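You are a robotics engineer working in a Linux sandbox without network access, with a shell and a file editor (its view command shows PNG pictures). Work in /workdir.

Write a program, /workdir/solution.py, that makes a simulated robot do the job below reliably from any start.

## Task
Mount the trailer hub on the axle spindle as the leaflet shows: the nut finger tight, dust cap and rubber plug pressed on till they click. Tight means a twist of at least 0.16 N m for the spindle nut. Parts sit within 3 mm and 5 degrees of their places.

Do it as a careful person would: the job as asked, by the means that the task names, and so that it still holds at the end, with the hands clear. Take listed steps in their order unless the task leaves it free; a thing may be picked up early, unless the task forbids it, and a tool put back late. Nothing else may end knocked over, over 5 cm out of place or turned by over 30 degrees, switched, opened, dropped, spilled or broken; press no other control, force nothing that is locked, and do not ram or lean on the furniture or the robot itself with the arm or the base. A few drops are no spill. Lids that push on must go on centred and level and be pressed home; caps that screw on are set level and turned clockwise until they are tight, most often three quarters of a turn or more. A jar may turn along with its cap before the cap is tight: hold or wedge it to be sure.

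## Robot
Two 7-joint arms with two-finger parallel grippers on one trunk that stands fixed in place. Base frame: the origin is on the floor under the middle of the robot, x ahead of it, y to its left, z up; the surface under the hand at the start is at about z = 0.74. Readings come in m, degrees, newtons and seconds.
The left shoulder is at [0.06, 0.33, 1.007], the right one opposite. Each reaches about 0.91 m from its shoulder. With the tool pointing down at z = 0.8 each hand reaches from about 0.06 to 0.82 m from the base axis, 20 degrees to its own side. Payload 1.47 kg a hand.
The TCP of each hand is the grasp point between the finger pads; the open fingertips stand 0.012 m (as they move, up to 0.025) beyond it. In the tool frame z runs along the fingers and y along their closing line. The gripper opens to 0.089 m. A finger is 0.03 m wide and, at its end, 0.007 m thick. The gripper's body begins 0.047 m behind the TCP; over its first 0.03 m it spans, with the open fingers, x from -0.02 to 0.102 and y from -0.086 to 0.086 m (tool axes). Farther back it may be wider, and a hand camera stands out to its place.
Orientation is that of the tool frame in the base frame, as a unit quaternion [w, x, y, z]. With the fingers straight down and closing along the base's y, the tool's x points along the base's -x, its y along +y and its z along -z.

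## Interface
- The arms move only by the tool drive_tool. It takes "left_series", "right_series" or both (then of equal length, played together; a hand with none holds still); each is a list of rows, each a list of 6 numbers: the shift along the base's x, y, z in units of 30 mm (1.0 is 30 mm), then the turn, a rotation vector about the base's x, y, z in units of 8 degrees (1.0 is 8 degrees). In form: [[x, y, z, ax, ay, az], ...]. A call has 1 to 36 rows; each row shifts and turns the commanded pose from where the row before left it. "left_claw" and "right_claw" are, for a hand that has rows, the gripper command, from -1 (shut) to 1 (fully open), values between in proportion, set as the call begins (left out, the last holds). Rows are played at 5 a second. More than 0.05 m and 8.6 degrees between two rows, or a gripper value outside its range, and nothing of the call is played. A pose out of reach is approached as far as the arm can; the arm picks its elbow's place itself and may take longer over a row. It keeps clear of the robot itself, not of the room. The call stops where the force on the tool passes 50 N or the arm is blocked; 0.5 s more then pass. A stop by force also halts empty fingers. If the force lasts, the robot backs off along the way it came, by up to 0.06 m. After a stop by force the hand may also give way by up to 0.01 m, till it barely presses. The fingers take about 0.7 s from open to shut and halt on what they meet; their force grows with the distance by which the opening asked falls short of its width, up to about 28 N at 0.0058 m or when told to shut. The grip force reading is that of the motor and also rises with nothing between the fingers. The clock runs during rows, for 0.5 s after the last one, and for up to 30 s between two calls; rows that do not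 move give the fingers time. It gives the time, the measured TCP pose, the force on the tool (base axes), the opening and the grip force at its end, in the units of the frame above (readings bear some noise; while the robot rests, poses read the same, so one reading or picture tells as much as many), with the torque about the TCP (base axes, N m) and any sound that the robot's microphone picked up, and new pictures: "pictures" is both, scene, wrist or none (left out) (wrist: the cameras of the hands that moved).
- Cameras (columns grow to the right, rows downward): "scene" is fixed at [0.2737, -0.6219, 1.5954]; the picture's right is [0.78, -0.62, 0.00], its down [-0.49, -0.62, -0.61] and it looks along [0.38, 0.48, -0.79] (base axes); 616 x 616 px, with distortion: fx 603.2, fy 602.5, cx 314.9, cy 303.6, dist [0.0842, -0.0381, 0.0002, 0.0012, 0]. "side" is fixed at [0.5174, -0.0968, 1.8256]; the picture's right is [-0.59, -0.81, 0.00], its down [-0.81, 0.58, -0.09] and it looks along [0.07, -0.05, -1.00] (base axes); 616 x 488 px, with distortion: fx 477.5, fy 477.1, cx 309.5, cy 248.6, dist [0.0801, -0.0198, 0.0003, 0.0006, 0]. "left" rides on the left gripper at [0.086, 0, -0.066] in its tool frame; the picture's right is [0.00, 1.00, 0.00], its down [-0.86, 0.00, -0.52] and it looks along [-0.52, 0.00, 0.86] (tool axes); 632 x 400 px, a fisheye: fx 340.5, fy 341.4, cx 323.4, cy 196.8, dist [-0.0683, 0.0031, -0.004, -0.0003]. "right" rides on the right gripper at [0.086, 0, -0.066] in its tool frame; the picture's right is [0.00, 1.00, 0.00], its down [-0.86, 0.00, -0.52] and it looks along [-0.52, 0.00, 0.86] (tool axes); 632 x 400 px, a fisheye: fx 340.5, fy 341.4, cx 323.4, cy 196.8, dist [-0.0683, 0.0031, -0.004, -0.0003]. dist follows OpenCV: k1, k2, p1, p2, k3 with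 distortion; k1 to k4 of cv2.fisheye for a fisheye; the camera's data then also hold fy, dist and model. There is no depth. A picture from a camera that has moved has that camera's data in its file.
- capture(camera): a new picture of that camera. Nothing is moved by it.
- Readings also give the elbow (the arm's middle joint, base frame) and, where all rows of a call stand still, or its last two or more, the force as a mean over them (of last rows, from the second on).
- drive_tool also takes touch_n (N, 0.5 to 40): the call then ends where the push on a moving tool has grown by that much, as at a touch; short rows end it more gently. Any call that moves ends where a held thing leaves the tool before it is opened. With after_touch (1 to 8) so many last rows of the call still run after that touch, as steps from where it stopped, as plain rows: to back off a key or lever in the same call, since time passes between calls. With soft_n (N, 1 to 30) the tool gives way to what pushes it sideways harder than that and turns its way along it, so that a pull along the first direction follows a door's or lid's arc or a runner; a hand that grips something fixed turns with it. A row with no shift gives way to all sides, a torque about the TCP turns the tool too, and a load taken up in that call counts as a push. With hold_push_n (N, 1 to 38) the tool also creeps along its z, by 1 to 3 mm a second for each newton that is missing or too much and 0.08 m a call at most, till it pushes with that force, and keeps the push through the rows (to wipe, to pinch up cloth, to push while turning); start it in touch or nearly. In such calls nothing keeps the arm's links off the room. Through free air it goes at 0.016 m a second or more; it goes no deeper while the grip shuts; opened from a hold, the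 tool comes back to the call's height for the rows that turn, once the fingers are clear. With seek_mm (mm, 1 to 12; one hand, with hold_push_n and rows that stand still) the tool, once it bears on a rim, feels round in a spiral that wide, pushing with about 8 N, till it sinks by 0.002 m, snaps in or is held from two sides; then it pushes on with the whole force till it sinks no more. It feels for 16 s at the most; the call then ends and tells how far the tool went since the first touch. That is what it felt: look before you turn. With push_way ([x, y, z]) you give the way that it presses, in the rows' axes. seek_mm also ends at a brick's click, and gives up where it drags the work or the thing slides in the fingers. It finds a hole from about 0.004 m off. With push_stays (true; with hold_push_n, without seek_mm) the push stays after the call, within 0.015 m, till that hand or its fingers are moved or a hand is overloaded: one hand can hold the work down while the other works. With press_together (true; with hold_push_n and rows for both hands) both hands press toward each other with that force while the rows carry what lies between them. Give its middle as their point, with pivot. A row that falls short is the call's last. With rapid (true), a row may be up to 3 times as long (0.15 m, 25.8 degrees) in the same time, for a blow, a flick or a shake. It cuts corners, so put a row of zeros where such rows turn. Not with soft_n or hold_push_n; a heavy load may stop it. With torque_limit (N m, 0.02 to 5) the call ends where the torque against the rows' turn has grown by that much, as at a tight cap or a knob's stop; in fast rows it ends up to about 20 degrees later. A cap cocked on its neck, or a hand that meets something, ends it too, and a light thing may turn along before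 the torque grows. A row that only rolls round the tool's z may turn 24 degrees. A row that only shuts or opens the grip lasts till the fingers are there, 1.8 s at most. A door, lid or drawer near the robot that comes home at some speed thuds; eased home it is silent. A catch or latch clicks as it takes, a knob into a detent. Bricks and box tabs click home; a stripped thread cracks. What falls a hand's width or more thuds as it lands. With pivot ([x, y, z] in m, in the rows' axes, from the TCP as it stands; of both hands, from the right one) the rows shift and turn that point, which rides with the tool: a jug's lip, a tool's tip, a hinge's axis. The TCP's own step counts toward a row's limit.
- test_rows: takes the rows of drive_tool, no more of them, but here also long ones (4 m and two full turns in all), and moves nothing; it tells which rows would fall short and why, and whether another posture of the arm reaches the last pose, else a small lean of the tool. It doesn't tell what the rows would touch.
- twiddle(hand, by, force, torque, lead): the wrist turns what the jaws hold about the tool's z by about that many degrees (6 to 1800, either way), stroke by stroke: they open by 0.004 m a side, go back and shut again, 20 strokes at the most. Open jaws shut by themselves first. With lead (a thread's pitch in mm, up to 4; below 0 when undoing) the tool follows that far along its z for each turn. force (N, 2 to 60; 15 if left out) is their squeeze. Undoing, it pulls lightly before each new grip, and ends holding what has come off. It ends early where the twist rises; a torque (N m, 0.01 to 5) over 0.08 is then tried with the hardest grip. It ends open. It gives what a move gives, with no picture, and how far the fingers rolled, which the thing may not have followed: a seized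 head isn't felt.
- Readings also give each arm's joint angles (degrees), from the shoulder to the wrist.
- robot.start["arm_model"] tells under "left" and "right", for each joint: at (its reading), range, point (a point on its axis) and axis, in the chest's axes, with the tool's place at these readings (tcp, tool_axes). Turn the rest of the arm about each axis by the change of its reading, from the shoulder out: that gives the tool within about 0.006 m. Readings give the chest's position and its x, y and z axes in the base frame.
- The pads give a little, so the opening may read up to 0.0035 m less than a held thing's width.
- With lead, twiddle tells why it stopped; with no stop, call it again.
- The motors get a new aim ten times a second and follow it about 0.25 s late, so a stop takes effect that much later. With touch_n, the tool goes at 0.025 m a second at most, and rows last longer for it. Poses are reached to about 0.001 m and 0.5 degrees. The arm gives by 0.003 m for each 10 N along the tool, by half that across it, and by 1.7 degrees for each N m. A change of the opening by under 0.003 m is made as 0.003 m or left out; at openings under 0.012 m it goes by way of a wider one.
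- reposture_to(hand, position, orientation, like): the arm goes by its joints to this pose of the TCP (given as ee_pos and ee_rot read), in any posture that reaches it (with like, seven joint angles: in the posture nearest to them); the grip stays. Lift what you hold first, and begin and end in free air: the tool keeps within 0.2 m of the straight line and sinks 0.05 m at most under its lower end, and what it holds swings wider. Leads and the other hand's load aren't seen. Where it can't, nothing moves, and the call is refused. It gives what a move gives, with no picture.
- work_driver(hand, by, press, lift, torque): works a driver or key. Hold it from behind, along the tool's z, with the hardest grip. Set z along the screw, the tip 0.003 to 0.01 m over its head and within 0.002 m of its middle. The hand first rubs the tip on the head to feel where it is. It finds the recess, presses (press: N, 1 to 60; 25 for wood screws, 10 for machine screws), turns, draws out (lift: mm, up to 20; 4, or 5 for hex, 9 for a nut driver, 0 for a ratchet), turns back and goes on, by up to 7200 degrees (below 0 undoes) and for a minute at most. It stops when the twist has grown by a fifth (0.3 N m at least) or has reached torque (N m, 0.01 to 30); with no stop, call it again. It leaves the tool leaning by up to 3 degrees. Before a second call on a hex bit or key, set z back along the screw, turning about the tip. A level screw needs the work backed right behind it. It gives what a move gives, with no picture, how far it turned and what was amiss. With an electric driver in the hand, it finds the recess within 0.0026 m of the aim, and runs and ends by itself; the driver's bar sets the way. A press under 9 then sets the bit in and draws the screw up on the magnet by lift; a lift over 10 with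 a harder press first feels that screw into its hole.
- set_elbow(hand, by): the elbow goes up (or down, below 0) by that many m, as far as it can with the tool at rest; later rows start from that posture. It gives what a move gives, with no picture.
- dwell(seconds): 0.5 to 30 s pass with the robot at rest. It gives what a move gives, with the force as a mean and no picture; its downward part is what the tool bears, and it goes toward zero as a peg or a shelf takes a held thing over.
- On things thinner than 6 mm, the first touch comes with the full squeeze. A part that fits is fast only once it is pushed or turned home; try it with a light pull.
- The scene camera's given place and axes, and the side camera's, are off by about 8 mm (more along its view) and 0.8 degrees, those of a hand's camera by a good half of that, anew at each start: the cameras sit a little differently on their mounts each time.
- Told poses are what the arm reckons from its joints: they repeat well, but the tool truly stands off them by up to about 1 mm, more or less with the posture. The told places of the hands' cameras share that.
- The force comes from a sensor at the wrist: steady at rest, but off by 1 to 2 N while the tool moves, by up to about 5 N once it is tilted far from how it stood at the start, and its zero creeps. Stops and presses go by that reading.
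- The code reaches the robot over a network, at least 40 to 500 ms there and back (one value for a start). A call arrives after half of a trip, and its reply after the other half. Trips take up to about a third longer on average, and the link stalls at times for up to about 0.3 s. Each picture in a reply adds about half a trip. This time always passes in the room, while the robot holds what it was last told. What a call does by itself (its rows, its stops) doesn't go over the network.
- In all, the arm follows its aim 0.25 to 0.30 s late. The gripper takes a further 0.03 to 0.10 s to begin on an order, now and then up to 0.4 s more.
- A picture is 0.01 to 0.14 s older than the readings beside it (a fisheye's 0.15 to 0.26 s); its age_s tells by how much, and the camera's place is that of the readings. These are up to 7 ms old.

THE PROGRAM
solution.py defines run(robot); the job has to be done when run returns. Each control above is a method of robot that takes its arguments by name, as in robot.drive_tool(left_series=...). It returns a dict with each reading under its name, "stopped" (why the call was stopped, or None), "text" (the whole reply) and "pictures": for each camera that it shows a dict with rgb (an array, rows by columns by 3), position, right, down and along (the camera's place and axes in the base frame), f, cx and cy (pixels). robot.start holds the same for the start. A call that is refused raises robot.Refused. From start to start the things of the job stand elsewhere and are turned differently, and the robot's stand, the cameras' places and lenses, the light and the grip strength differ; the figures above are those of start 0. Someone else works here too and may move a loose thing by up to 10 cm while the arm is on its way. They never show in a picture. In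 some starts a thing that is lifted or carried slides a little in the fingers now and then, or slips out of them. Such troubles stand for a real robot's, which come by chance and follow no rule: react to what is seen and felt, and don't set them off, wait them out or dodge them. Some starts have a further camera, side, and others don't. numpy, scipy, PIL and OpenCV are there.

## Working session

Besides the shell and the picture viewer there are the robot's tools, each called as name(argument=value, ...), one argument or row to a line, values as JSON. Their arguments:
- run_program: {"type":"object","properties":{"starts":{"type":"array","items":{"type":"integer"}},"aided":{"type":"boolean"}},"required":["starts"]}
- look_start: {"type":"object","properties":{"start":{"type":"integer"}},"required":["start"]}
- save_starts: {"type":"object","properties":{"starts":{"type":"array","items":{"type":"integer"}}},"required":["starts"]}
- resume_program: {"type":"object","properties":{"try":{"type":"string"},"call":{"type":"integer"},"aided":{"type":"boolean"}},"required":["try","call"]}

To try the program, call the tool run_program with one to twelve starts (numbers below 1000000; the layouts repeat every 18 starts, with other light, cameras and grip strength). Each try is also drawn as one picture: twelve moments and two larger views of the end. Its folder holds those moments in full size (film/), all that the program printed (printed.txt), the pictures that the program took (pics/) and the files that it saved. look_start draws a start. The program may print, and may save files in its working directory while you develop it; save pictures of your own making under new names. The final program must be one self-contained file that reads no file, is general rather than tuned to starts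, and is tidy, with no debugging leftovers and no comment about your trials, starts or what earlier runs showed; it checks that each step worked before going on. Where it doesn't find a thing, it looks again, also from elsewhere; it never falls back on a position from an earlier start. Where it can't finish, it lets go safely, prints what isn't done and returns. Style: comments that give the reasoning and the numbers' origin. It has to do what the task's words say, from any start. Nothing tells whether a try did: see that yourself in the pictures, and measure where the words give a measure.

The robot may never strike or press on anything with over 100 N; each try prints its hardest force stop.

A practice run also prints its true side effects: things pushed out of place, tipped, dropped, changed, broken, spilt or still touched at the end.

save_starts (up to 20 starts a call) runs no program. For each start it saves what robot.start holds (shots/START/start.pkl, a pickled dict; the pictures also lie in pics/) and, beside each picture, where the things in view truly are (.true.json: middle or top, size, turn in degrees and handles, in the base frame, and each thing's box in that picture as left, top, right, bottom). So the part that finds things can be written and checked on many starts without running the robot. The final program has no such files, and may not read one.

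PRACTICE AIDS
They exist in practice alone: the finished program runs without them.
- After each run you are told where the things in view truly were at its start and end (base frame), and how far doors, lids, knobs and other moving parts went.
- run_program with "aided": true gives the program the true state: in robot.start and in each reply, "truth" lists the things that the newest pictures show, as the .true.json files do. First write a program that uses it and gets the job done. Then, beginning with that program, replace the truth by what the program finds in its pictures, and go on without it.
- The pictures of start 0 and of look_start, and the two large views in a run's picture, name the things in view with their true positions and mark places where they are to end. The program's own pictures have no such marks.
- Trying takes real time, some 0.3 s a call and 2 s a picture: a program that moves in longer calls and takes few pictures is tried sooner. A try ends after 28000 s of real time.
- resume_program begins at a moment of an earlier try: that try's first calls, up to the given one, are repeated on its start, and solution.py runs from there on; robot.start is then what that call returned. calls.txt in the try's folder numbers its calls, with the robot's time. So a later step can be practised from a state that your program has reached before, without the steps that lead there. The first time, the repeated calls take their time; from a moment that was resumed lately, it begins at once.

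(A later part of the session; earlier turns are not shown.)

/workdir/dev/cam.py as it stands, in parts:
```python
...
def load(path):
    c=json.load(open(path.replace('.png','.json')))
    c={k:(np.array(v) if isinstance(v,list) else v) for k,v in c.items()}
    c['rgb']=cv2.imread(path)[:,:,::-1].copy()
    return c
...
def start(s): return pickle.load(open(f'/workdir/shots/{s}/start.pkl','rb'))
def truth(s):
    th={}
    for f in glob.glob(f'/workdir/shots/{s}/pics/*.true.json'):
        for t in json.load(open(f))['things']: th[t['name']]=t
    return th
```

```bash
cd /workdir && ls && ls runs && cat dev/cam.py dev/base.py dev/ba2.py dev/mont.py
```

```text
dev
pics
runs
shots
solution.py
start0
v
002_start0
003_start0
004_start0
005_start0
006_start0
007_start0
008_start0
009_start0
010_start0
011_start108
011_start109
011_start110
011_start111
011_start112
011_start113
011_start114
011_start115
011_start116
011_start117
011_start118
011_start119
import numpy as np, cv2, json, pickle, glob
def load(path):
    c=json.load(open(path.replace('.png','.json')))
    c={k:(np.array(v) if isinstance(v,list) else v) for k,v in c.items()}
    c['rgb']=cv2.imread(path)[:,:,::-1].copy()
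    return c
def axes(c):
    R=np.array([c['right'],c['down'],c['along']],float)
    u,_,vt=np.linalg.svd(R); return u@vt
def project(c,P):
    P=np.asarray(P,float); q=(P-c['position'])@axes(c).T
    d=c['dist']
    if c['model']=='fisheye':
        r=np.hypot(q[...,0],q[...,1])+1e-12; t=np.arctan2(r,q[...,2]); t2=t*t
        s=t*(1+t2*(d[0]+t2*(d[1]+t2*(d[2]+t2*d[3]))))/r
        x,y=q[...,0]*s,q[...,1]*s
    else:
        a,b=q[...,0]/q[...,2],q[...,1]/q[...,2]; r2=a*a+b*b
        k=1+r2*(d[0]+r2*(d[1]+r2*d[4]))
        x=a*k+2*d[2]*a*b+d[3]*(r2+2*a*a); y=b*k+d[2]*(r2+2*b*b)+2*d[3]*a*b
    return np.stack([c['cx']+c['f']*x,c['cy']+c['fy']*y],-1)
def ray(c,uv):
    K=np.array([[c['f'],0,c['cx']],[0,c['fy'],c['cy']],[0,0,1.]])
    p=np.asarray(uv,float).reshape(-1,1,2)
    n=(cv2.fisheye.undistortPoints(p,K,np.array(c['dist'],float)) if c['model']=='fisheye' else cv2.undistortPoints(p,K,np.array(c['dist'],float))).reshape(-1,2)
    v=np.c_[n,np.ones(len(n))]@axes(c); v/=np.linalg.norm(v,axis=1)[:,None]
    return v.reshape(np.shape(uv)[:-1]+(3,))
def onplane(c,uv,z):
    v=ray(c,uv); return c['position']+v*((z-c['position'][2])/v[...,2])[...,None]
def tri(obs):
    A=np.zeros((3,3));b=np.zeros(3)
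    for c,uv in obs:
        v=ray(c,uv); M=np.eye(3)-np.outer(v,v); A+=M; b+=M@c['position']
    return np.linalg.solve(A,b)
def start(s): return pickle.load(open(f'/workdir/shots/{s}/start.pkl','rb'))
def truth(s):
    th={}
    for f in glob.glob(f'/workdir/shots/{s}/pics/*.true.json'):
        for t in json.load(open(f))['things']: th[t['name']]=t
    return th
import numpy as np, cv2, pickle
from scipy.spatial.transform import Rotation as Rot
def quat(q): return Rot.from_quat([q[1],q[2],q[3],q[0]])
DOWN=Rot.from_matrix(np.diag([-1.,1,-1]))
def down(yaw=0,pitch=0): return Rot.from_euler('z',yaw,degrees=True)*Rot.from_euler('y',-pitch,degrees=True)*DOWN
def tip(w): return 0.012+np.sqrt(0.055**2-(0.0355-(0.0889-w)/2)**2)-0.04204
def claw(w): return float(np.clip(2*w/0.0889-1,-1,1))
STD=('time_s','left_','right_','chest')
class R:
    def __init__(s,robot):
        s.robot=robot; s.last=dict(robot.start); s.cmd={h:s.pose(h) for h in ('left','right')}; s.log=[]
    def pose(s,h): return np.array(s.last[h+'_ee_pos']),quat(s.last[h+'_ee_rot'])
    def call(s,h,name,tag='',**kw):
        s.last={**s.last,'pictures':{},**getattr(s.robot,name)(**kw)}; s.show(h,tag)
        if s.last.get('pictures'): s.log.append((tag,dict(s.last)))
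        if name!='drive_tool' or s.last['stopped'] or 'hold_push_n' in kw or 'soft_n' in kw or 'out of reach' in s.last['text']: s.cmd[h]=s.pose(h)
        return s.last
    def go(s,h,p=None,r=None,claw=None,step=0.04,still=0,tag='',**kw):
        p0,r0=s.cmd[h]
        p=p0 if p is None else np.array(p,float); r=r0 if r is None else r
        dv=(r*r0.inv()).as_rotvec(degrees=True); dp=p-p0
        n=int(max(1,np.ceil(np.linalg.norm(dp)/step),np.ceil(np.linalg.norm(dv)/8)))
        rows=[list(map(float,np.r_[dp/n/0.03,dv/n/8]))]*n+[[0]*6]*still
        a={h+'_series':rows}
        if claw is not None: a[h+'_claw']=claw
        s.cmd[h]=(p,r)
        return s.call(h,'drive_tool',tag,**a,**kw)
    def show(s,h,tag=''):
        L=s.last
        print(tag,'t',L['time_s'],h[0],L[h+'_ee_pos'],'F',L[h+'_contact_force'],'M',L[h+'_moment'],'w',L[h+'_grip_width'],L[h+'_grasp_force'],L['stopped'],'|',' / '.join(l for l in L['text'].split('\n') if not l.startswith(STD) and 'joints allow' not in l))
from ba import *
def matches(cs,x0,y0,n=700,res=0.0008):
    sift=cv2.SIFT_create(contrastThreshold=0.008); F=[]
    for c in cs:
        im,uv=ortho(c,x0,y0,n,res); g=cv2.cvtColor(im,cv2.COLOR_RGB2GRAY)
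        f=im.astype(float)+1; wood=(f[...,0]/f[...,2]>1.25)&(f[...,0]/f[...,1]<1.45)&(g>50)
        m=((uv[...,0]>15)&(uv[...,0]<617)&(uv[...,1]>8)&(uv[...,1]<390)&wood).astype(np.uint8)
        m=cv2.erode(m,np.ones((15,15)))
        k,d=sift.detectAndCompute(g,m)
        P=np.array([[x0+res*q.pt[0],y0+res*q.pt[1],0.74] for q in k]); F.append((P,d,project(c,P)))
    M=[]
    for i in range(len(cs)):
        for j in range(i):
            ms=cv2.BFMatcher().knnMatch(F[i][1],F[j][1],k=2)
            ab=np.array([(a.queryIdx,a.trainIdx) for a,b in ms if a.distance<0.7*b.distance and np.linalg.norm(F[i][0][a.queryIdx]-F[j][0][a.trainIdx])<0.03])
            if len(ab)>5: M.append((i,j,F[i][2][ab[:,0]],F[j][2][ab[:,1]]))
    return M
def solve(cs,M,intr=False,per=False,fix_z=None):
    def cams(x):
        out=[]
        for k,c in enumerate(cs):
            d=corr(c,x)
            if intr:
                d['f']=c['f']*(1+x[7]); d['fy']=c['fy']*(1+x[8]); d['cx']=c['cx']+x[9]*340; d['cy']=c['cy']+x[10]*340; d['dist']=c['dist']+np.r_[x[11],0,0,0]
            if per: d=corr(d,x[12+6*k:18+6*k])
            out.append(d)
        return out
    def res_(x):
        cc=cams(x); z=x[6] if fix_z is None else fix_z
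        r=[(project(cc[j],onplane(cc[i],a,z))-b).ravel() for i,j,a,b in M]
        if per: r.append((x[12:].reshape(-1,6)/np.r_[[.001]*3,[.002]*3]).ravel()*0.3)
        return np.concatenate(r)
    x=np.r_[np.zeros(6),0.74,np.zeros(5+(6*len(cs) if per else 0))]
    for fs in (3,0.5):
        s=least_squares(res_,x,loss='soft_l1' if fs>1 else 'cauchy',f_scale=fs,x_scale=0.01,max_nfev=25); x=s.x
    print(len(s.fun),'med px',np.median(abs(s.fun)).round(3),'t',np.round(x[:3]*1000,2),'r',np.round(np.degrees(x[3:6]),3),'z',x[6].round(4),x[7:12].round(4))
    if per: print((x[12:].reshape(-1,6)*np.r_[[1000]*3,[57.3]*3]).round(2))
    return x
if __name__=='__main__':
    log=pickle.load(open('/workdir/runs/004_start0/log.pkl','rb'))
    cs=[l['pictures']['right'] for t,l in log if t=='ring']
    M=matches(cs,0.33,-0.36)
    x=solve(cs,M); solve(cs,M,intr=True); x2=solve(cs,M,per=True,fix_z=0.74)
    np.save('/workdir/dev/cal0_right.npy',x2[:6])
import sys,cv2,numpy as np
# usage: mont.py out cols scale rot files...
out,cols,sc,rot=sys.argv[1],int(sys.argv[2]),float(sys.argv[3]),int(sys.argv[4])
ims=[]
for f in sys.argv[5:]:
    im=cv2.imread(f)
    if rot: im=im[::-1,::-1]
    im=cv2.resize(im,None,fx=sc,fy=sc,interpolation=cv2.INTER_CUBIC if sc>1 else cv2.INTER_AREA)
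    cv2.putText(im,f.split('/')[-1][:-4],(5,15),0,0.5,(0,255,255),1)
    ims.append(im)
H=max(i.shape[0] for i in ims);W=max(i.shape[1] for i in ims)
ims=[cv2.copyMakeBorder(i,0,H-i.shape[0],0,W-i.shape[1],0) for i in ims]
while len(ims)%cols: ims.append(ims[0]*0)
cv2.imwrite(out,np.vstack([np.hstack(ims[i:i+cols]) for i in range(0,len(ims),cols)]))
```

```bash
cd /workdir && cat solution.py && cat dev/ba.py && ls runs/011_start108 runs/011_start108/pics && cat runs/011_start108/pics/$(ls runs/011_start108/pics | grep json | sed -n 6p)
```

```text
import numpy as np
import cv2
from scipy.spatial.transform import Rotation
def tool_axes(yaw,pitch=0.0):
    return Rotation.from_euler('ZY',[yaw,180-pitch],degrees=True)
SURVEY=[(0.42,0.20,1.00,20,0),(0.50,0.25,0.98,90,0),(0.36,0.45,0.98,170,-25),(0.62,0.45,0.98,180,-25),(0.62,0.12,0.98,170,-25),
        (0.38,0.14,0.98,160,-25),(0.55,0.28,0.96,180,12),(0.50,0.35,0.98,270,0),(0.36,0.40,1.04,180,0)]
def run(robot):
    st={h:np.r_[robot.start[h+'_ee_pos'],0,0] for h in ('left','right')}
    def go(h,q,**kw):
        a=st[h]; q=np.array(q,float); d=q-a
        n=int(np.ceil(max(np.linalg.norm(d[:3])/0.04,np.hypot(d[3],d[4])/8,1)))
        P=[a+d*k/n for k in range(n+1)]
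        rows=[np.r_[(v[:3]-u[:3])/0.03,(tool_axes(*v[3:])*tool_axes(*u[3:]).inv()).as_rotvec(degrees=True)/8].tolist() for u,v in zip(P,P[1:])]+[[0]*6]*2
        L=robot.drive_tool(**{h+'_series':rows},**kw); st[h]=q
        print(h,q,L[h+'_ee_pos'],L[h+'_joint angles'],L['stopped'],[l for l in L['text'].split('\n') if 'reach' in l])
    go('left',(0.36,0.40,1.06,0,0))
    for h,s in (('right',-1),('left',1)):
        for k,(x,y,z,yaw,p) in enumerate(SURVEY):
            go(h,(x,s*y,z,s*yaw,p),**({'pictures':'wrist'} if k<8 else {}))
import sys; sys.path.insert(0,'/workdir/dev')
from cam import *
from scipy.spatial.transform import Rotation as Rot
from scipy.optimize import least_squares
def corr(c,x):
    "x: camera-frame shift (m) and rotation (rad)"
    R=axes(c); d=dict(c); d['position']=c['position']+x[:3]@R
    R2=Rot.from_rotvec(x[3:6]).as_matrix().T@R
    d['right'],d['down'],d['along']=R2
    return d
def ortho(c,x0,y0,n,res,z=0.74):
    g=np.stack(np.meshgrid(x0+res*np.arange(n),y0+res*np.arange(n)),-1)
    P=np.concatenate([g,np.full((n,n,1),z)],-1); uv=project(c,P).astype(np.float32)
    return cv2.remap(c['rgb'],uv[...,0],uv[...,1],cv2.INTER_CUBIC),uv
def calibrate(cs,x0,y0,n=700,res=0.0008,fix_z=None,verbose=True):
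    sift=cv2.SIFT_create(contrastThreshold=0.008)
    F=[]
    for c in cs:
        im,uv=ortho(c,x0,y0,n,res); g=cv2.cvtColor(im,cv2.COLOR_RGB2GRAY)
        m=((uv[...,0]>15)&(uv[...,0]<617)&(uv[...,1]>8)&(uv[...,1]<390)&(g>40)).astype(np.uint8)
        m=cv2.erode(m,np.ones((15,15)))
        k,d=sift.detectAndCompute(g,m)
        P=np.array([[x0+res*q.pt[0],y0+res*q.pt[1],0.74] for q in k]); F.append((P,d,project(c,P)))
    M=[]
    for i in range(len(cs)):
        for j in range(i):
            ms=cv2.BFMatcher().knnMatch(F[i][1],F[j][1],k=2)
            ab=np.array([(a.queryIdx,a.trainIdx) for a,b in ms if a.distance<0.7*b.distance and np.linalg.norm(F[i][0][a.queryIdx]-F[j][0][a.trainIdx])<0.025])
            if len(ab)>5: M.append((i,j,F[i][2][ab[:,0]],F[j][2][ab[:,1]]))
    def res_(x):
        cc=[corr(c,x) for c in cs]; z=x[6] if fix_z is None else fix_z
        return np.concatenate([(onplane(cc[i],a,z)-onplane(cc[j],b,z))[:,:2].ravel()*1000 for i,j,a,b in M])
    x=np.r_[np.zeros(6),0.74]
    for fs in (2,0.4):
        s=least_squares(res_,x,loss='cauchy',f_scale=fs,x_scale=0.01); x=s.x
    if verbose: print(len(s.fun),'med',np.median(abs(s.fun)),'t',np.round(x[:3]*1000,2),'r',np.round(np.degrees(x[3:6]),3),'z',x[6])
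    return x
if __name__=='__main__':
    log=pickle.load(open('/workdir/runs/004_start0/log.pkl','rb'))
    cs=[l['pictures']['right'] for t,l in log if t=='ring']
    print(cs[0]['position'],cs[0]['right'])
    x=calibrate(cs,0.33,-0.36); x=calibrate(cs,0.33,-0.36,fix_z=0.74); np.save('/workdir/dev/cal0_right.npy',x)
    calibrate(cs[:7],0.33,-0.36,fix_z=0.74)
    calibrate(cs[:7:2],0.33,-0.36,fix_z=0.74)
    calibrate(cs[1:7:2],0.33,-0.36,fix_z=0.74)
runs/011_start108:
calls.txt
film
film.png
pics
printed.txt
solution.py

runs/011_start108/pics:
000_left.json
000_left.png
000_right.json
000_right.png
000_scene.json
000_scene.png
000_side.json
000_side.png
002_right.json
002_right.png
003_right.json
003_right.png
005_right.json
005_right.png
006_right.json
006_right.png
008_right.json
008_right.png
009_right.json
009_right.png
011_right.json
011_right.png
012_right.json
012_right.png
015_left.json
015_left.png
017_left.json
017_left.png
018_left.json
018_left.png
020_left.json
020_left.png
021_left.json
021_left.png
023_left.json
023_left.png
024_left.json
024_left.png
026_left.json
026_left.png
{"position": [0.501, -0.1642, 1.046], "right": [1.0, 0.0022, -0.0005], "down": [0.0021, -0.8576, 0.5143], "along": [0.0007, -0.5143, -0.8576], "f": 340.5, "cx": 323.4, "cy": 196.8, "fy": 341.4, "dist": [-0.0683, 0.0031, -0.004, -0.0003], "model": "fisheye", "age_s": 0.213}
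```

```bash
cd /workdir && python3 dev/mont.py v/a.png 4 0.75 1 runs/011_start108/pics/0{02,03,05,06,08,09,11,12}_right.png runs/011_start108/pics/0{15,17,18,20,21,23,24,26}_left.png && python3 dev/mont.py v/b.png 6 0.52 0 $(for i in $(seq 0 17); do echo shots/$i/pics/000_scene.png; done); ls shots/0/pics
```

```text
000_left.json
000_left.png
000_left.true.json
000_right.json
000_right.png
000_right.true.json
000_scene.json
000_scene.png
000_scene.true.json
000_side.json
000_side.png
000_side.true.json
```

View /workdir/v/a.png

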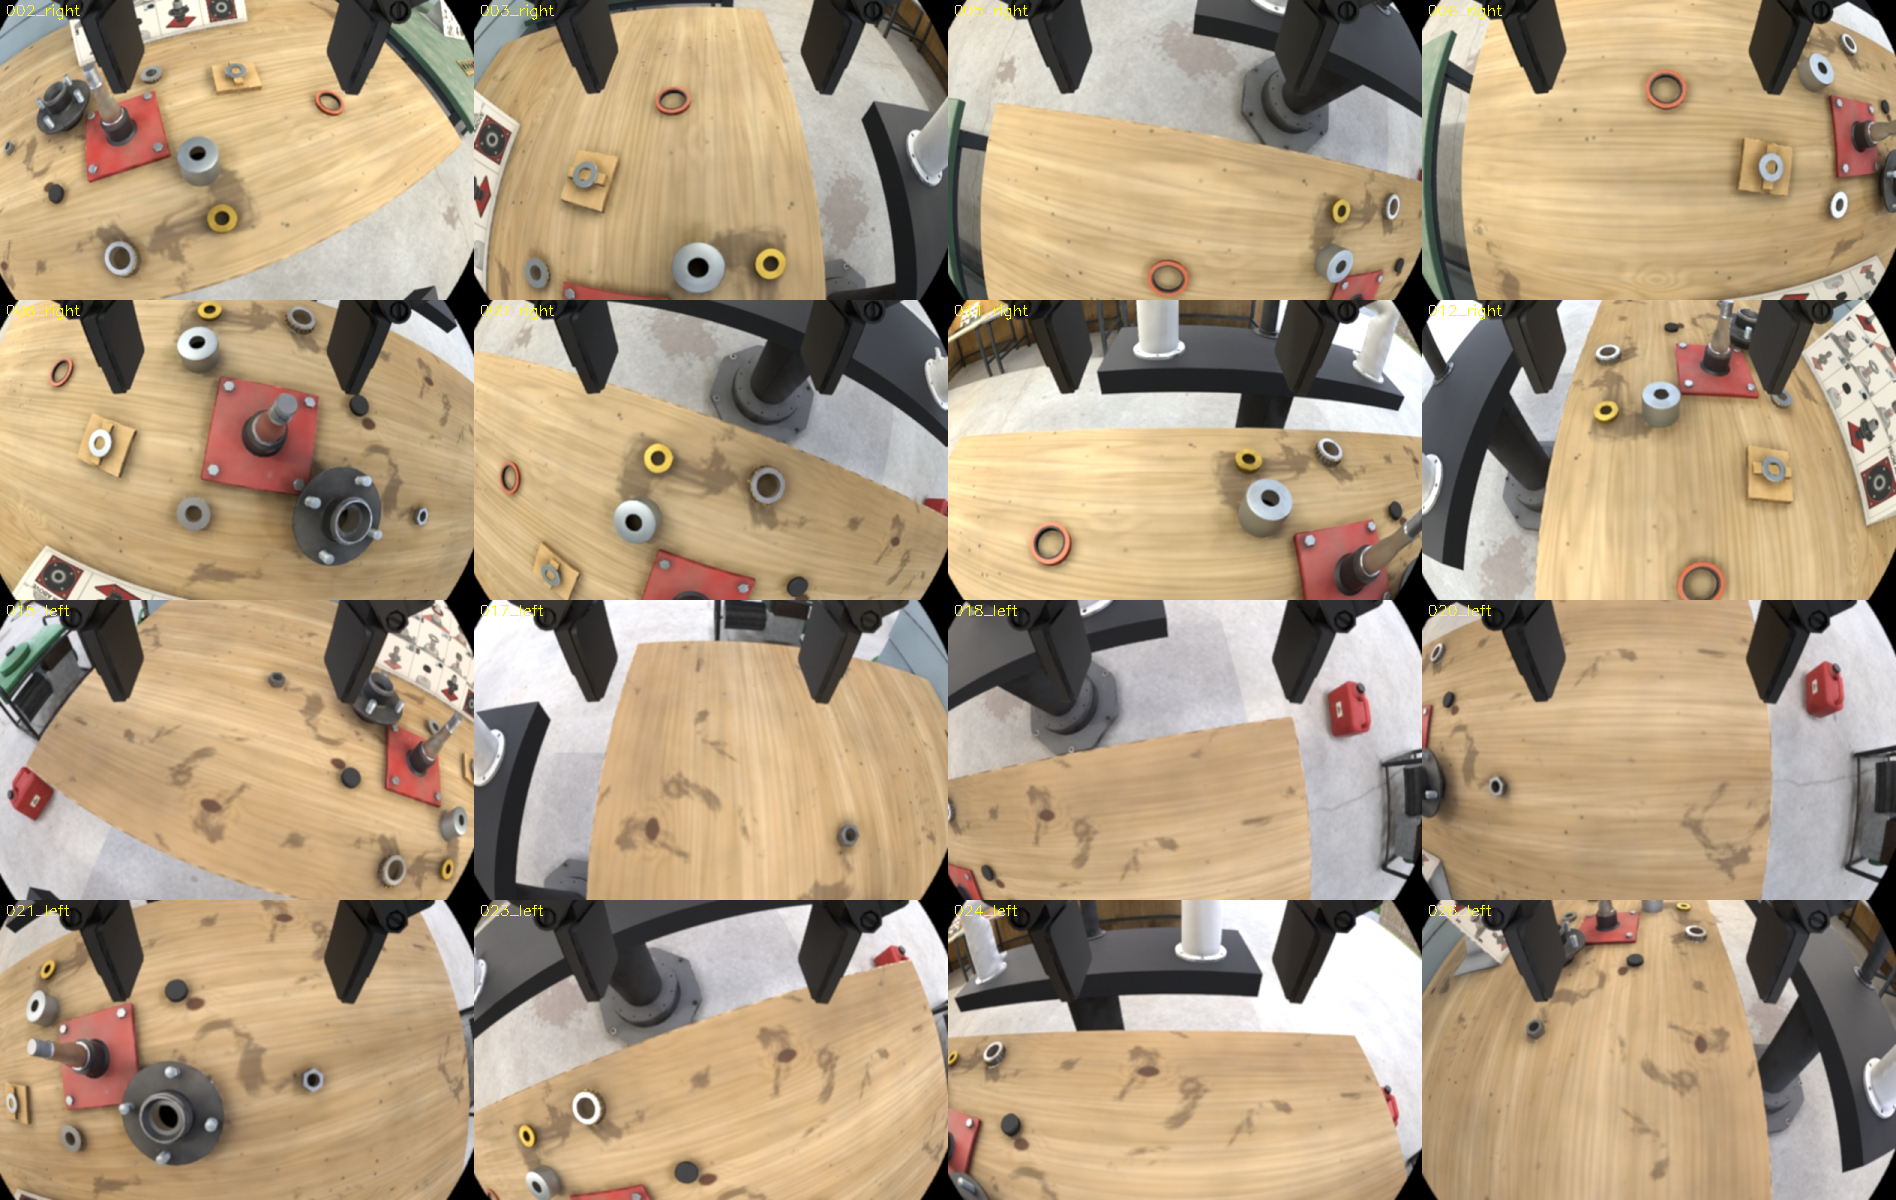

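View /workdir/v/b.png

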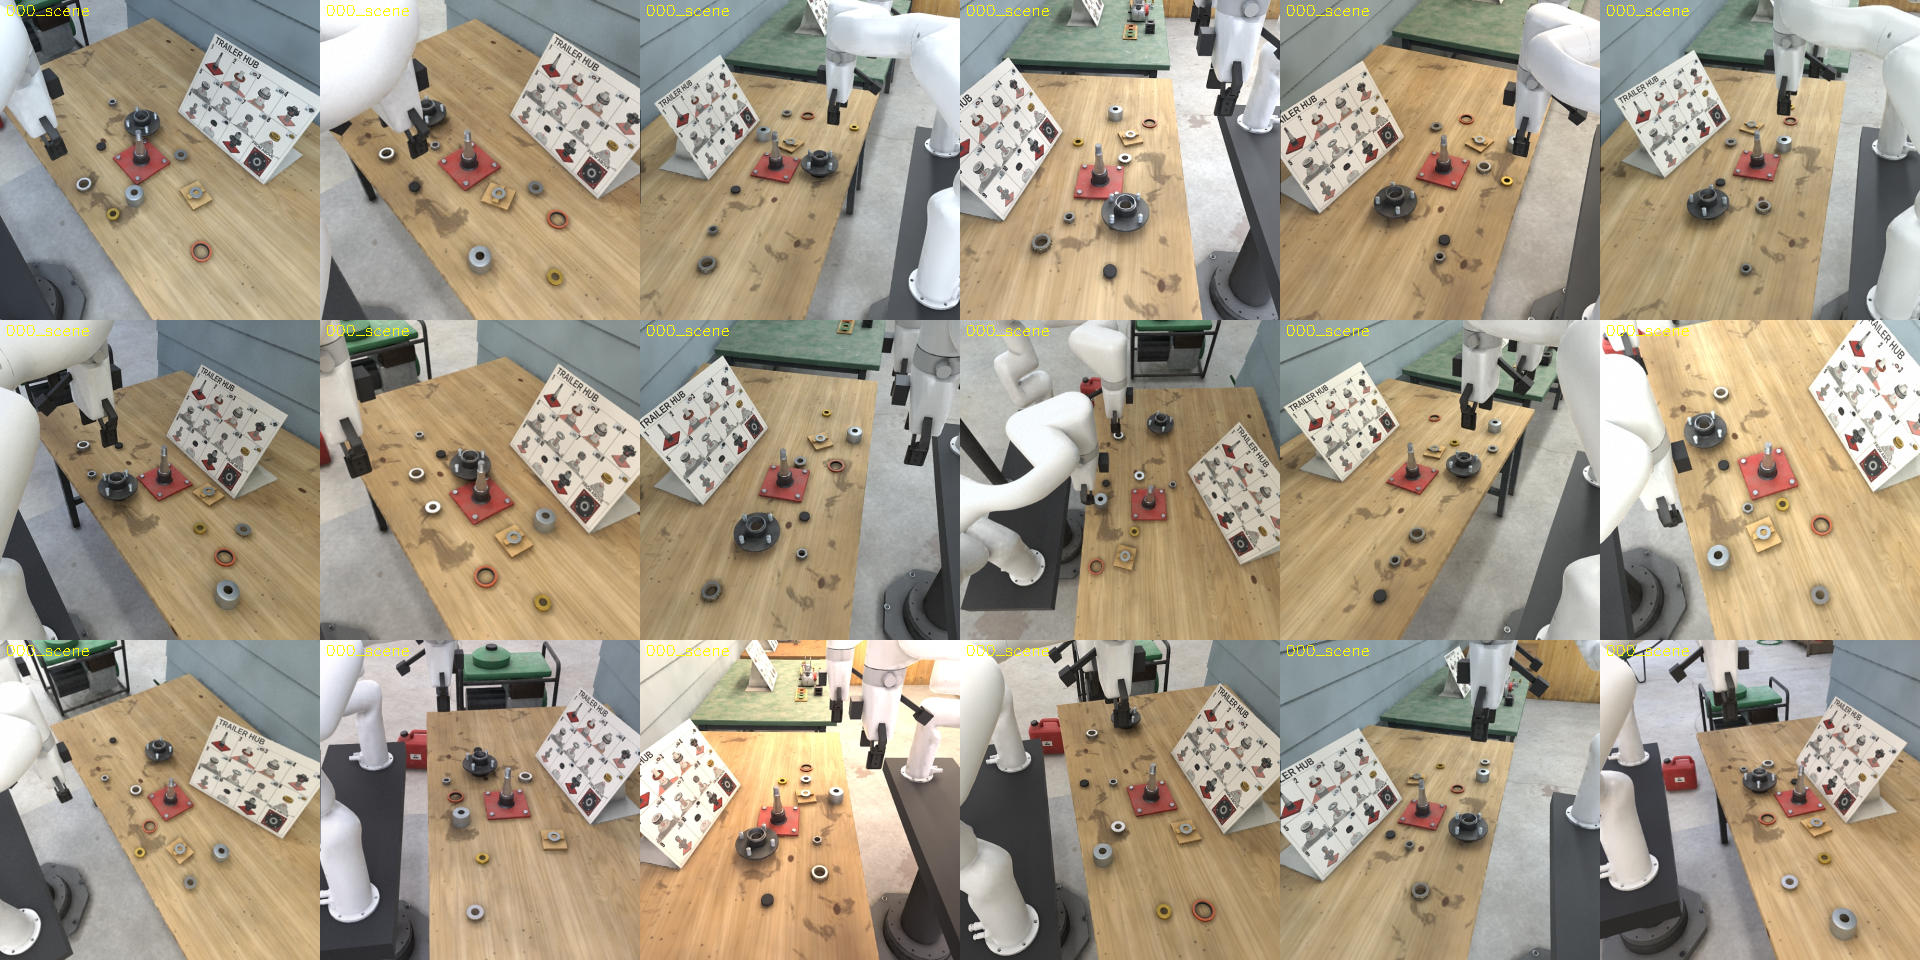

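```bash
cd /workdir && cat > /tmp/t1.py <<'E'
import sys; sys.path.insert(0,'/workdir/dev')
from cam import *
N=['grease seal','large bearing','trailer hub','small bearing','thrust washer','spindle nut','nut retainer','dust cap','grease plug']
t=truth(0); print(list(t)); print(t['trailer hub'])
for s in range(18):
    t=truth(s)
    k=[q for q in t['trailer hub'] if q in('middle','top','center','centre')][0]
    print(s,' '.join('%s(%.2f,%.2f)'%(n.split()[-1][:2] if 'bearing' not in n else n[:2],*t[n][k][:2]) if n in t else '--' for n in N))
E
python3 /tmp/t1.py; cat runs/011_start108/printed.txt | head -30; python3 -c "
import pickle,numpy as np
d=pickle.load(open('/workdir/shots/0/start.pkl','rb'))
print({k:(v if k not in('pictures','text') else '') for k,v in d.items()})
"
```

```text
['grease seal', 'large bearing', 'trailer hub', 'small bearing', 'thrust washer', 'nut retainer', 'spindle nut', 'dust cap', 'grease plug']
{'name': 'trailer hub', 'centre': [0.699, 0.032, 0.778], 'size': [0.128, 0.128, 0.077], 'yaw': -153.0, 'tilt': 0, 'foot_top_z': [0.74, 0.817], 'box': [240, 266, 322, 331]}
0 se(0.55,-0.43) la(0.41,-0.05) hu(0.70,0.03) sm(0.72,-0.15) wa(0.66,-0.29) nu(0.69,0.22) re(0.43,-0.19) ca(0.51,-0.19) pl(0.54,0.06)
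1 se(0.68,-0.28) la(0.44,0.22) hu(0.63,0.27) sm(0.70,-0.17) wa(0.60,-0.13) nu(0.57,0.15) re(0.55,-0.39) ca(0.44,-0.24) pl(0.44,0.06)
2 se(0.60,-0.41) la(0.64,0.43) hu(0.46,-0.05) sm(0.69,-0.40) wa(0.60,-0.18) nu(0.68,0.32) re(0.40,-0.37) ca(0.72,-0.20) pl(0.69,0.13)
3 se(0.46,-0.30) la(0.73,0.25) hu(0.53,0.16) sm(0.54,-0.09) wa(0.53,-0.20) nu(0.68,0.17) re(0.71,-0.17) ca(0.59,-0.34) pl(0.55,0.31)
4 se(0.62,-0.32) la(0.49,-0.08) hu(0.69,0.18) sm(0.71,-0.23) wa(0.54,-0.20) nu(0.50,0.29) re(0.40,-0.05) ca(0.42,-0.22) pl(0.51,0.24)
5 se(0.45,-0.43) la(0.44,0.07) hu(0.60,0.12) sm(0.64,-0.23) wa(0.59,-0.35) nu(0.44,0.31) re(0.47,-0.54) ca(0.44,-0.25) pl(0.61,-0.01)
6 se(0.57,-0.38) la(0.46,0.31) hu(0.45,0.00) sm(0.68,-0.34) wa(0.69,-0.17) nu(0.42,0.13) re(0.58,-0.26) ca(0.50,-0.47) pl(0.58,0.24)
7 se(0.53,-0.30) la(0.54,0.11) hu(0.69,0.03) sm(0.52,-0.04) wa(0.65,-0.25) nu(0.64,0.28) re(0.60,-0.42) ca(0.76,-0.25) pl(0.65,0.16)
8 se(0.51,-0.14) la(0.75,0.37) hu(0.68,0.19) sm(0.63,-0.13) wa(0.58,-0.26) nu(0.55,0.22) re(0.59,-0.43) ca(0.46,-0.30) pl(0.57,0.09)
9 se(0.31,-0.33) la(0.38,0.28) hu(0.58,0.33) sm(0.47,0.05) wa(0.41,-0.30) nu(0.62,0.01) re(0.45,-0.20) ca(0.31,-0.07) pl(0.33,0.02)
10 se(0.79,-0.44) la(0.51,0.20) hu(0.51,-0.14) sm(0.46,-0.31) wa(0.66,-0.20) nu(0.51,0.30) re(0.62,-0.29) ca(0.51,-0.47) pl(0.49,0.40)
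11 se(0.69,-0.18) la(0.57,0.35) hu(0.48,0.20) sm(0.61,-0.35) wa(0.54,-0.16) nu(0.52,-0.07) re(0.61,-0.09) ca(0.41,-0.18) pl(0.50,0.09)
12 se(0.58,-0.24) la(0.61,-0.06) hu(0.80,0.06) sm(0.58,-0.50) wa(0.62,-0.38) nu(0.53,0.07) re(0.49,-0.31) ca(0.73,-0.47) pl(0.67,0.26)
13 se(0.34,0.08) la(0.60,0.16) hu(0.44,0.22) sm(0.37,-0.41) wa(0.63,-0.17) nu(0.32,0.16) re(0.40,-0.22) ca(0.36,-0.05) pl(0.45,0.36)
14 se(0.52,-0.37) la(0.47,0.19) hu(0.66,0.10) sm(0.52,-0.27) wa(0.52,-0.16) nu(0.48,0.06) re(0.61,-0.26) ca(0.41,-0.15) pl(0.61,0.27)
15 se(0.53,-0.39) la(0.37,0.43) hu(0.53,0.48) sm(0.37,-0.09) wa(0.57,-0.15) nu(0.40,0.12) re(0.43,-0.38) ca(0.31,-0.18) pl(0.30,0.14)
16 se(0.53,-0.37) la(0.51,0.13) hu(0.43,-0.12) sm(0.46,-0.61) wa(0.71,-0.39) nu(0.60,-0.02) re(0.65,-0.52) ca(0.45,-0.48) pl(0.68,-0.05)
17 se(0.47,-0.24) la(0.59,0.10) hu(0.50,-0.06) sm(0.44,-0.51) wa(0.61,-0.32) nu(0.48,0.08) re(0.57,-0.46) ca(0.51,-0.66) pl(0.65,-0.06)
left [0.36 0.4  1.06 0.   0.  ] [0.3593, 0.4005, 1.0599] [41.0, -45.7, -36.4, 130.5, -25.1, 89.1, -165.7] None []
right [  0.42  -0.2    1.   -20.     0.  ] [0.4196, -0.2002, 1.0] [61.0, -22.6, -36.0, 129.2, -13.8, 70.1, -127.9] None []
right [  0.5   -0.25   0.98 -90.     0.  ] [0.5002, -0.2501, 0.9797] [49.0, -5.8, -37.5, 119.9, -3.7, 64.8, -77.0] None []
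right [   0.36   -0.45    0.98 -170.    -25.  ] [0.3601, -0.4504, 0.9796] [4.7, -55.1, -33.1, 159.9, -18.7, 48.4, -21.5] None []
right [   0.62   -0.45    0.98 -180.    -25.  ] [0.6203, -0.45, 0.9801] [29.0, 5.7, -43.3, 118.5, 16.9, 34.2, -25.4] None []
right [ 6.2e-01 -1.2e-01  9.8e-01 -1.7e+02 -2.5e+01] [0.6204, -0.1199, 0.9799] [51.7, 10.0, -31.4, 113.4, 0.4, 33.5, 11.4] None []
right [ 3.8e-01 -1.4e-01  9.8e-01 -1.6e+02 -2.5e+01] [0.3797, -0.1407, 0.9798] [51.3, -39.1, -17.9, 155.6, -27.6, 40.3, 32.9] None []
right [   0.55   -0.28    0.96 -180.     12.  ] [0.5497, -0.2804, 0.9603] [43.7, 18.8, -44.4, 98.3, 12.9, 80.4, -3.8] None []
right [   0.5    -0.35    0.98 -270.      0.  ] [0.4989, -0.3502, 0.9806] [48.3, -9.5, -48.3, 121.4, -7.9, 65.1, 93.6] None []
right [   0.36   -0.4     1.04 -180.      0.  ] [0.3587, -0.4005, 1.0406] [51.8, -53.5, -42.5, 133.0, -32.8, 91.5, 22.2] None []
left [ 0.42  0.2   1.   20.    0.  ] [0.42, 0.2003, 0.9999] [49.6, -20.0, -26.3, 129.3, -9.4, 69.2, -131.7] None []
left [ 0.5   0.25  0.98 90.    0.  ] [0.4999, 0.2509, 0.9802] [38.1, -5.4, -27.0, 120.2, -2.5, 64.5, -77.8] None []
left [  0.36   0.45   0.98 170.   -25.  ] [0.3599, 0.4509, 0.9796] [-1.3, -52.2, -27.6, 160.2, -11.0, 47.2, -27.4] None []
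left [  0.62   0.45   0.98 180.   -25.  ] [0.6204, 0.4508, 0.9795] [17.1, 4.9, -31.1, 118.8, 14.8, 33.5, -24.0] None []
left [ 6.2e-01  1.2e-01  9.8e-01  1.7e+02 -2.5e+01] [0.6197, 0.1212, 0.9802] [35.0, 8.7, -13.9, 113.6, -5.3, 33.6, 15.3] None []
left [ 3.8e-01  1.4e-01  9.8e-01  1.6e+02 -2.5e+01] [0.3805, 0.1416, 0.9797] [41.4, -37.6, -8.8, 156.0, -17.7, 38.2, 25.3] None []
left [  0.55   0.28   0.96 180.    12.  ] [0.5504, 0.2808, 0.9598] [31.6, 16.4, -30.2, 98.2, 8.6, 79.9, -0.9] None []
left [  0.5    0.35   0.98 270.     0.  ] [0.4994, 0.351, 0.9807] [30.5, -7.3, -31.9, 121.5, -4.0, 64.6, 90.7] None []
left [  0.36   0.4    1.04 180.     0.  ] [0.3588, 0.4008, 1.0409] [40.4, -46.2, -37.4, 133.7, -26.0, 86.4, 14.5] None []
{'stopped': None, 'text': '', 'time_s': 0.0, 'left_ee_pos': [0.3789, 0.0987, 1.0722], 'left_ee_rot': [0.0, 0.001, 1.0, 0.001], 'left_contact_force': [0.0, 0.0, 0.0], 'left_moment': [0.0, 0.0, 0.0], 'left_grip_width': 0.0889, 'left_grasp_force': 0.1, 'left_joint angles': [38.7, -16.4, -2.4, 116.5, -0.7, 79.9, -143.5], 'left_elbow': [0.036, 0.352, 1.303], 'right_ee_pos': [0.3473, -0.1791, 1.143], 'right_ee_rot': [-0.001, -0.001, 1.0, -0.001], 'right_contact_force': [0.0, 0.0, 0.0], 'right_moment': [0.0, 0.0, 0.0], 'right_grip_width': 0.0889, 'right_grasp_force': 0.0, 'right_joint angles': [64.7, -31.4, -24.7, 113.4, -12.7, 95.6, -138.0], 'right_elbow': [0.0319, -0.441, 1.2821], 'chest position': [-0.0, 0.0001, 1.0069], 'chest axes': [[1.0, 0.0, 0.0], [0.0, 1.0, 0.0], [0.0, 0.0, 1.0]], 'pictures': '', 'arm_model': {'left': {'at': [38.73, -16.45, -2.38, 116.55, -0.73, 79.94, -143.48], 'range': [[-175.0, 175.0], [-116.0, 118.0], [-175.0, 175.0], [-3.0, 181.0], [-175.0, 175.0], [-95.0, 178.0], [-175.0, 175.0]], 'point': [[0.06, 0.33, 0.0], [0.06, 0.33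, 0.0], [-0.0047, 0.3819, 0.281], [0.0359, 0.3521, 0.2959], [0.3182, 0.1439, 0.312], [0.3182, 0.1439, 0.312], [0.3792, 0.0987, 0.215]], 'axis': [[0.0, 0.0, -1.0], [0.6257, 0.7801, 0.0], [0.2209, -0.1771, -0.9591], [0.5941, 0.8043, -0.0117], [-0.7906, 0.5866, 0.1756], [0.596, 0.803, 0.0008], [0.0003, -0.0012, 1.0]], 'slides': [False, False, False, False, False, False, False], 'tcp': [0.3791, 0.0988, 0.0652], 'tool_axes': [[-1.0, 0.001, 0.0003], [0.001, 1.0, 0.0012], [-0.0003, 0.0012, -1.0]]}, 'right': {'at': [64.75, -31.44, -24.72, 113.41, -12.68, 95.61, -137.99], 'range': [[-175.0, 175.0], [-116.0, 118.0], [-175.0, 175.0], [-3.0, 181.0], [-175.0, 175.0], [-95.0, 178.0], [-175.0, 175.0]], 'point': [[0.06, -0.33, 0.0], [0.06, -0.33, 0.0], [-0.0052, -0.4682, 0.25], [0.032, -0.4408, 0.2749], [0.2911, -0.2298, 0.383], [0.2911, -0.2298, 0.383], [0.3474, -0.179, 0.2858]], 'axis': [[0.0, 0.0, 1.0], [-0.9045, 0.4266, 0.0], [-0.2225, -0.4717, 0.8532], [-0.6693, 0.7102, 0.2181], [0.7389, 0.667, 0.0958], [-0.67, 0.7423, -0.0003], [-0.0013, -0.0016, -1.0]], 'slides': [False, False, False, False, False, False, False], 'tcp': [0.3472, -0.1793, 0.136], 'tool_axes': [[-1.0, -0.001, 0.0013], [-0.001, 1.0, -0.0016], [-0.0013, -0.0016, -1.0]]}}}
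```

```bash
cd /workdir && ls runs/002_start0/pics | grep png | tr '\n' ' '; python3 dev/mont.py v/a.png 3 1 1 $(ls runs/002_start0/pics/*.png | grep -v '000_' | grep -E 'left|right' | head -12)
```

```text
000_left.png 000_right.png 000_scene.png 000_side.png 002_right.png 004_right.png 005_right.png 006_right.png 008_right.png 012_right.png 016_right.png 020_right.png 024_right.png 028_right.png 031_right.png 032_right.png 037_left.png 041_left.png 045_left.png 049_left.png 
```

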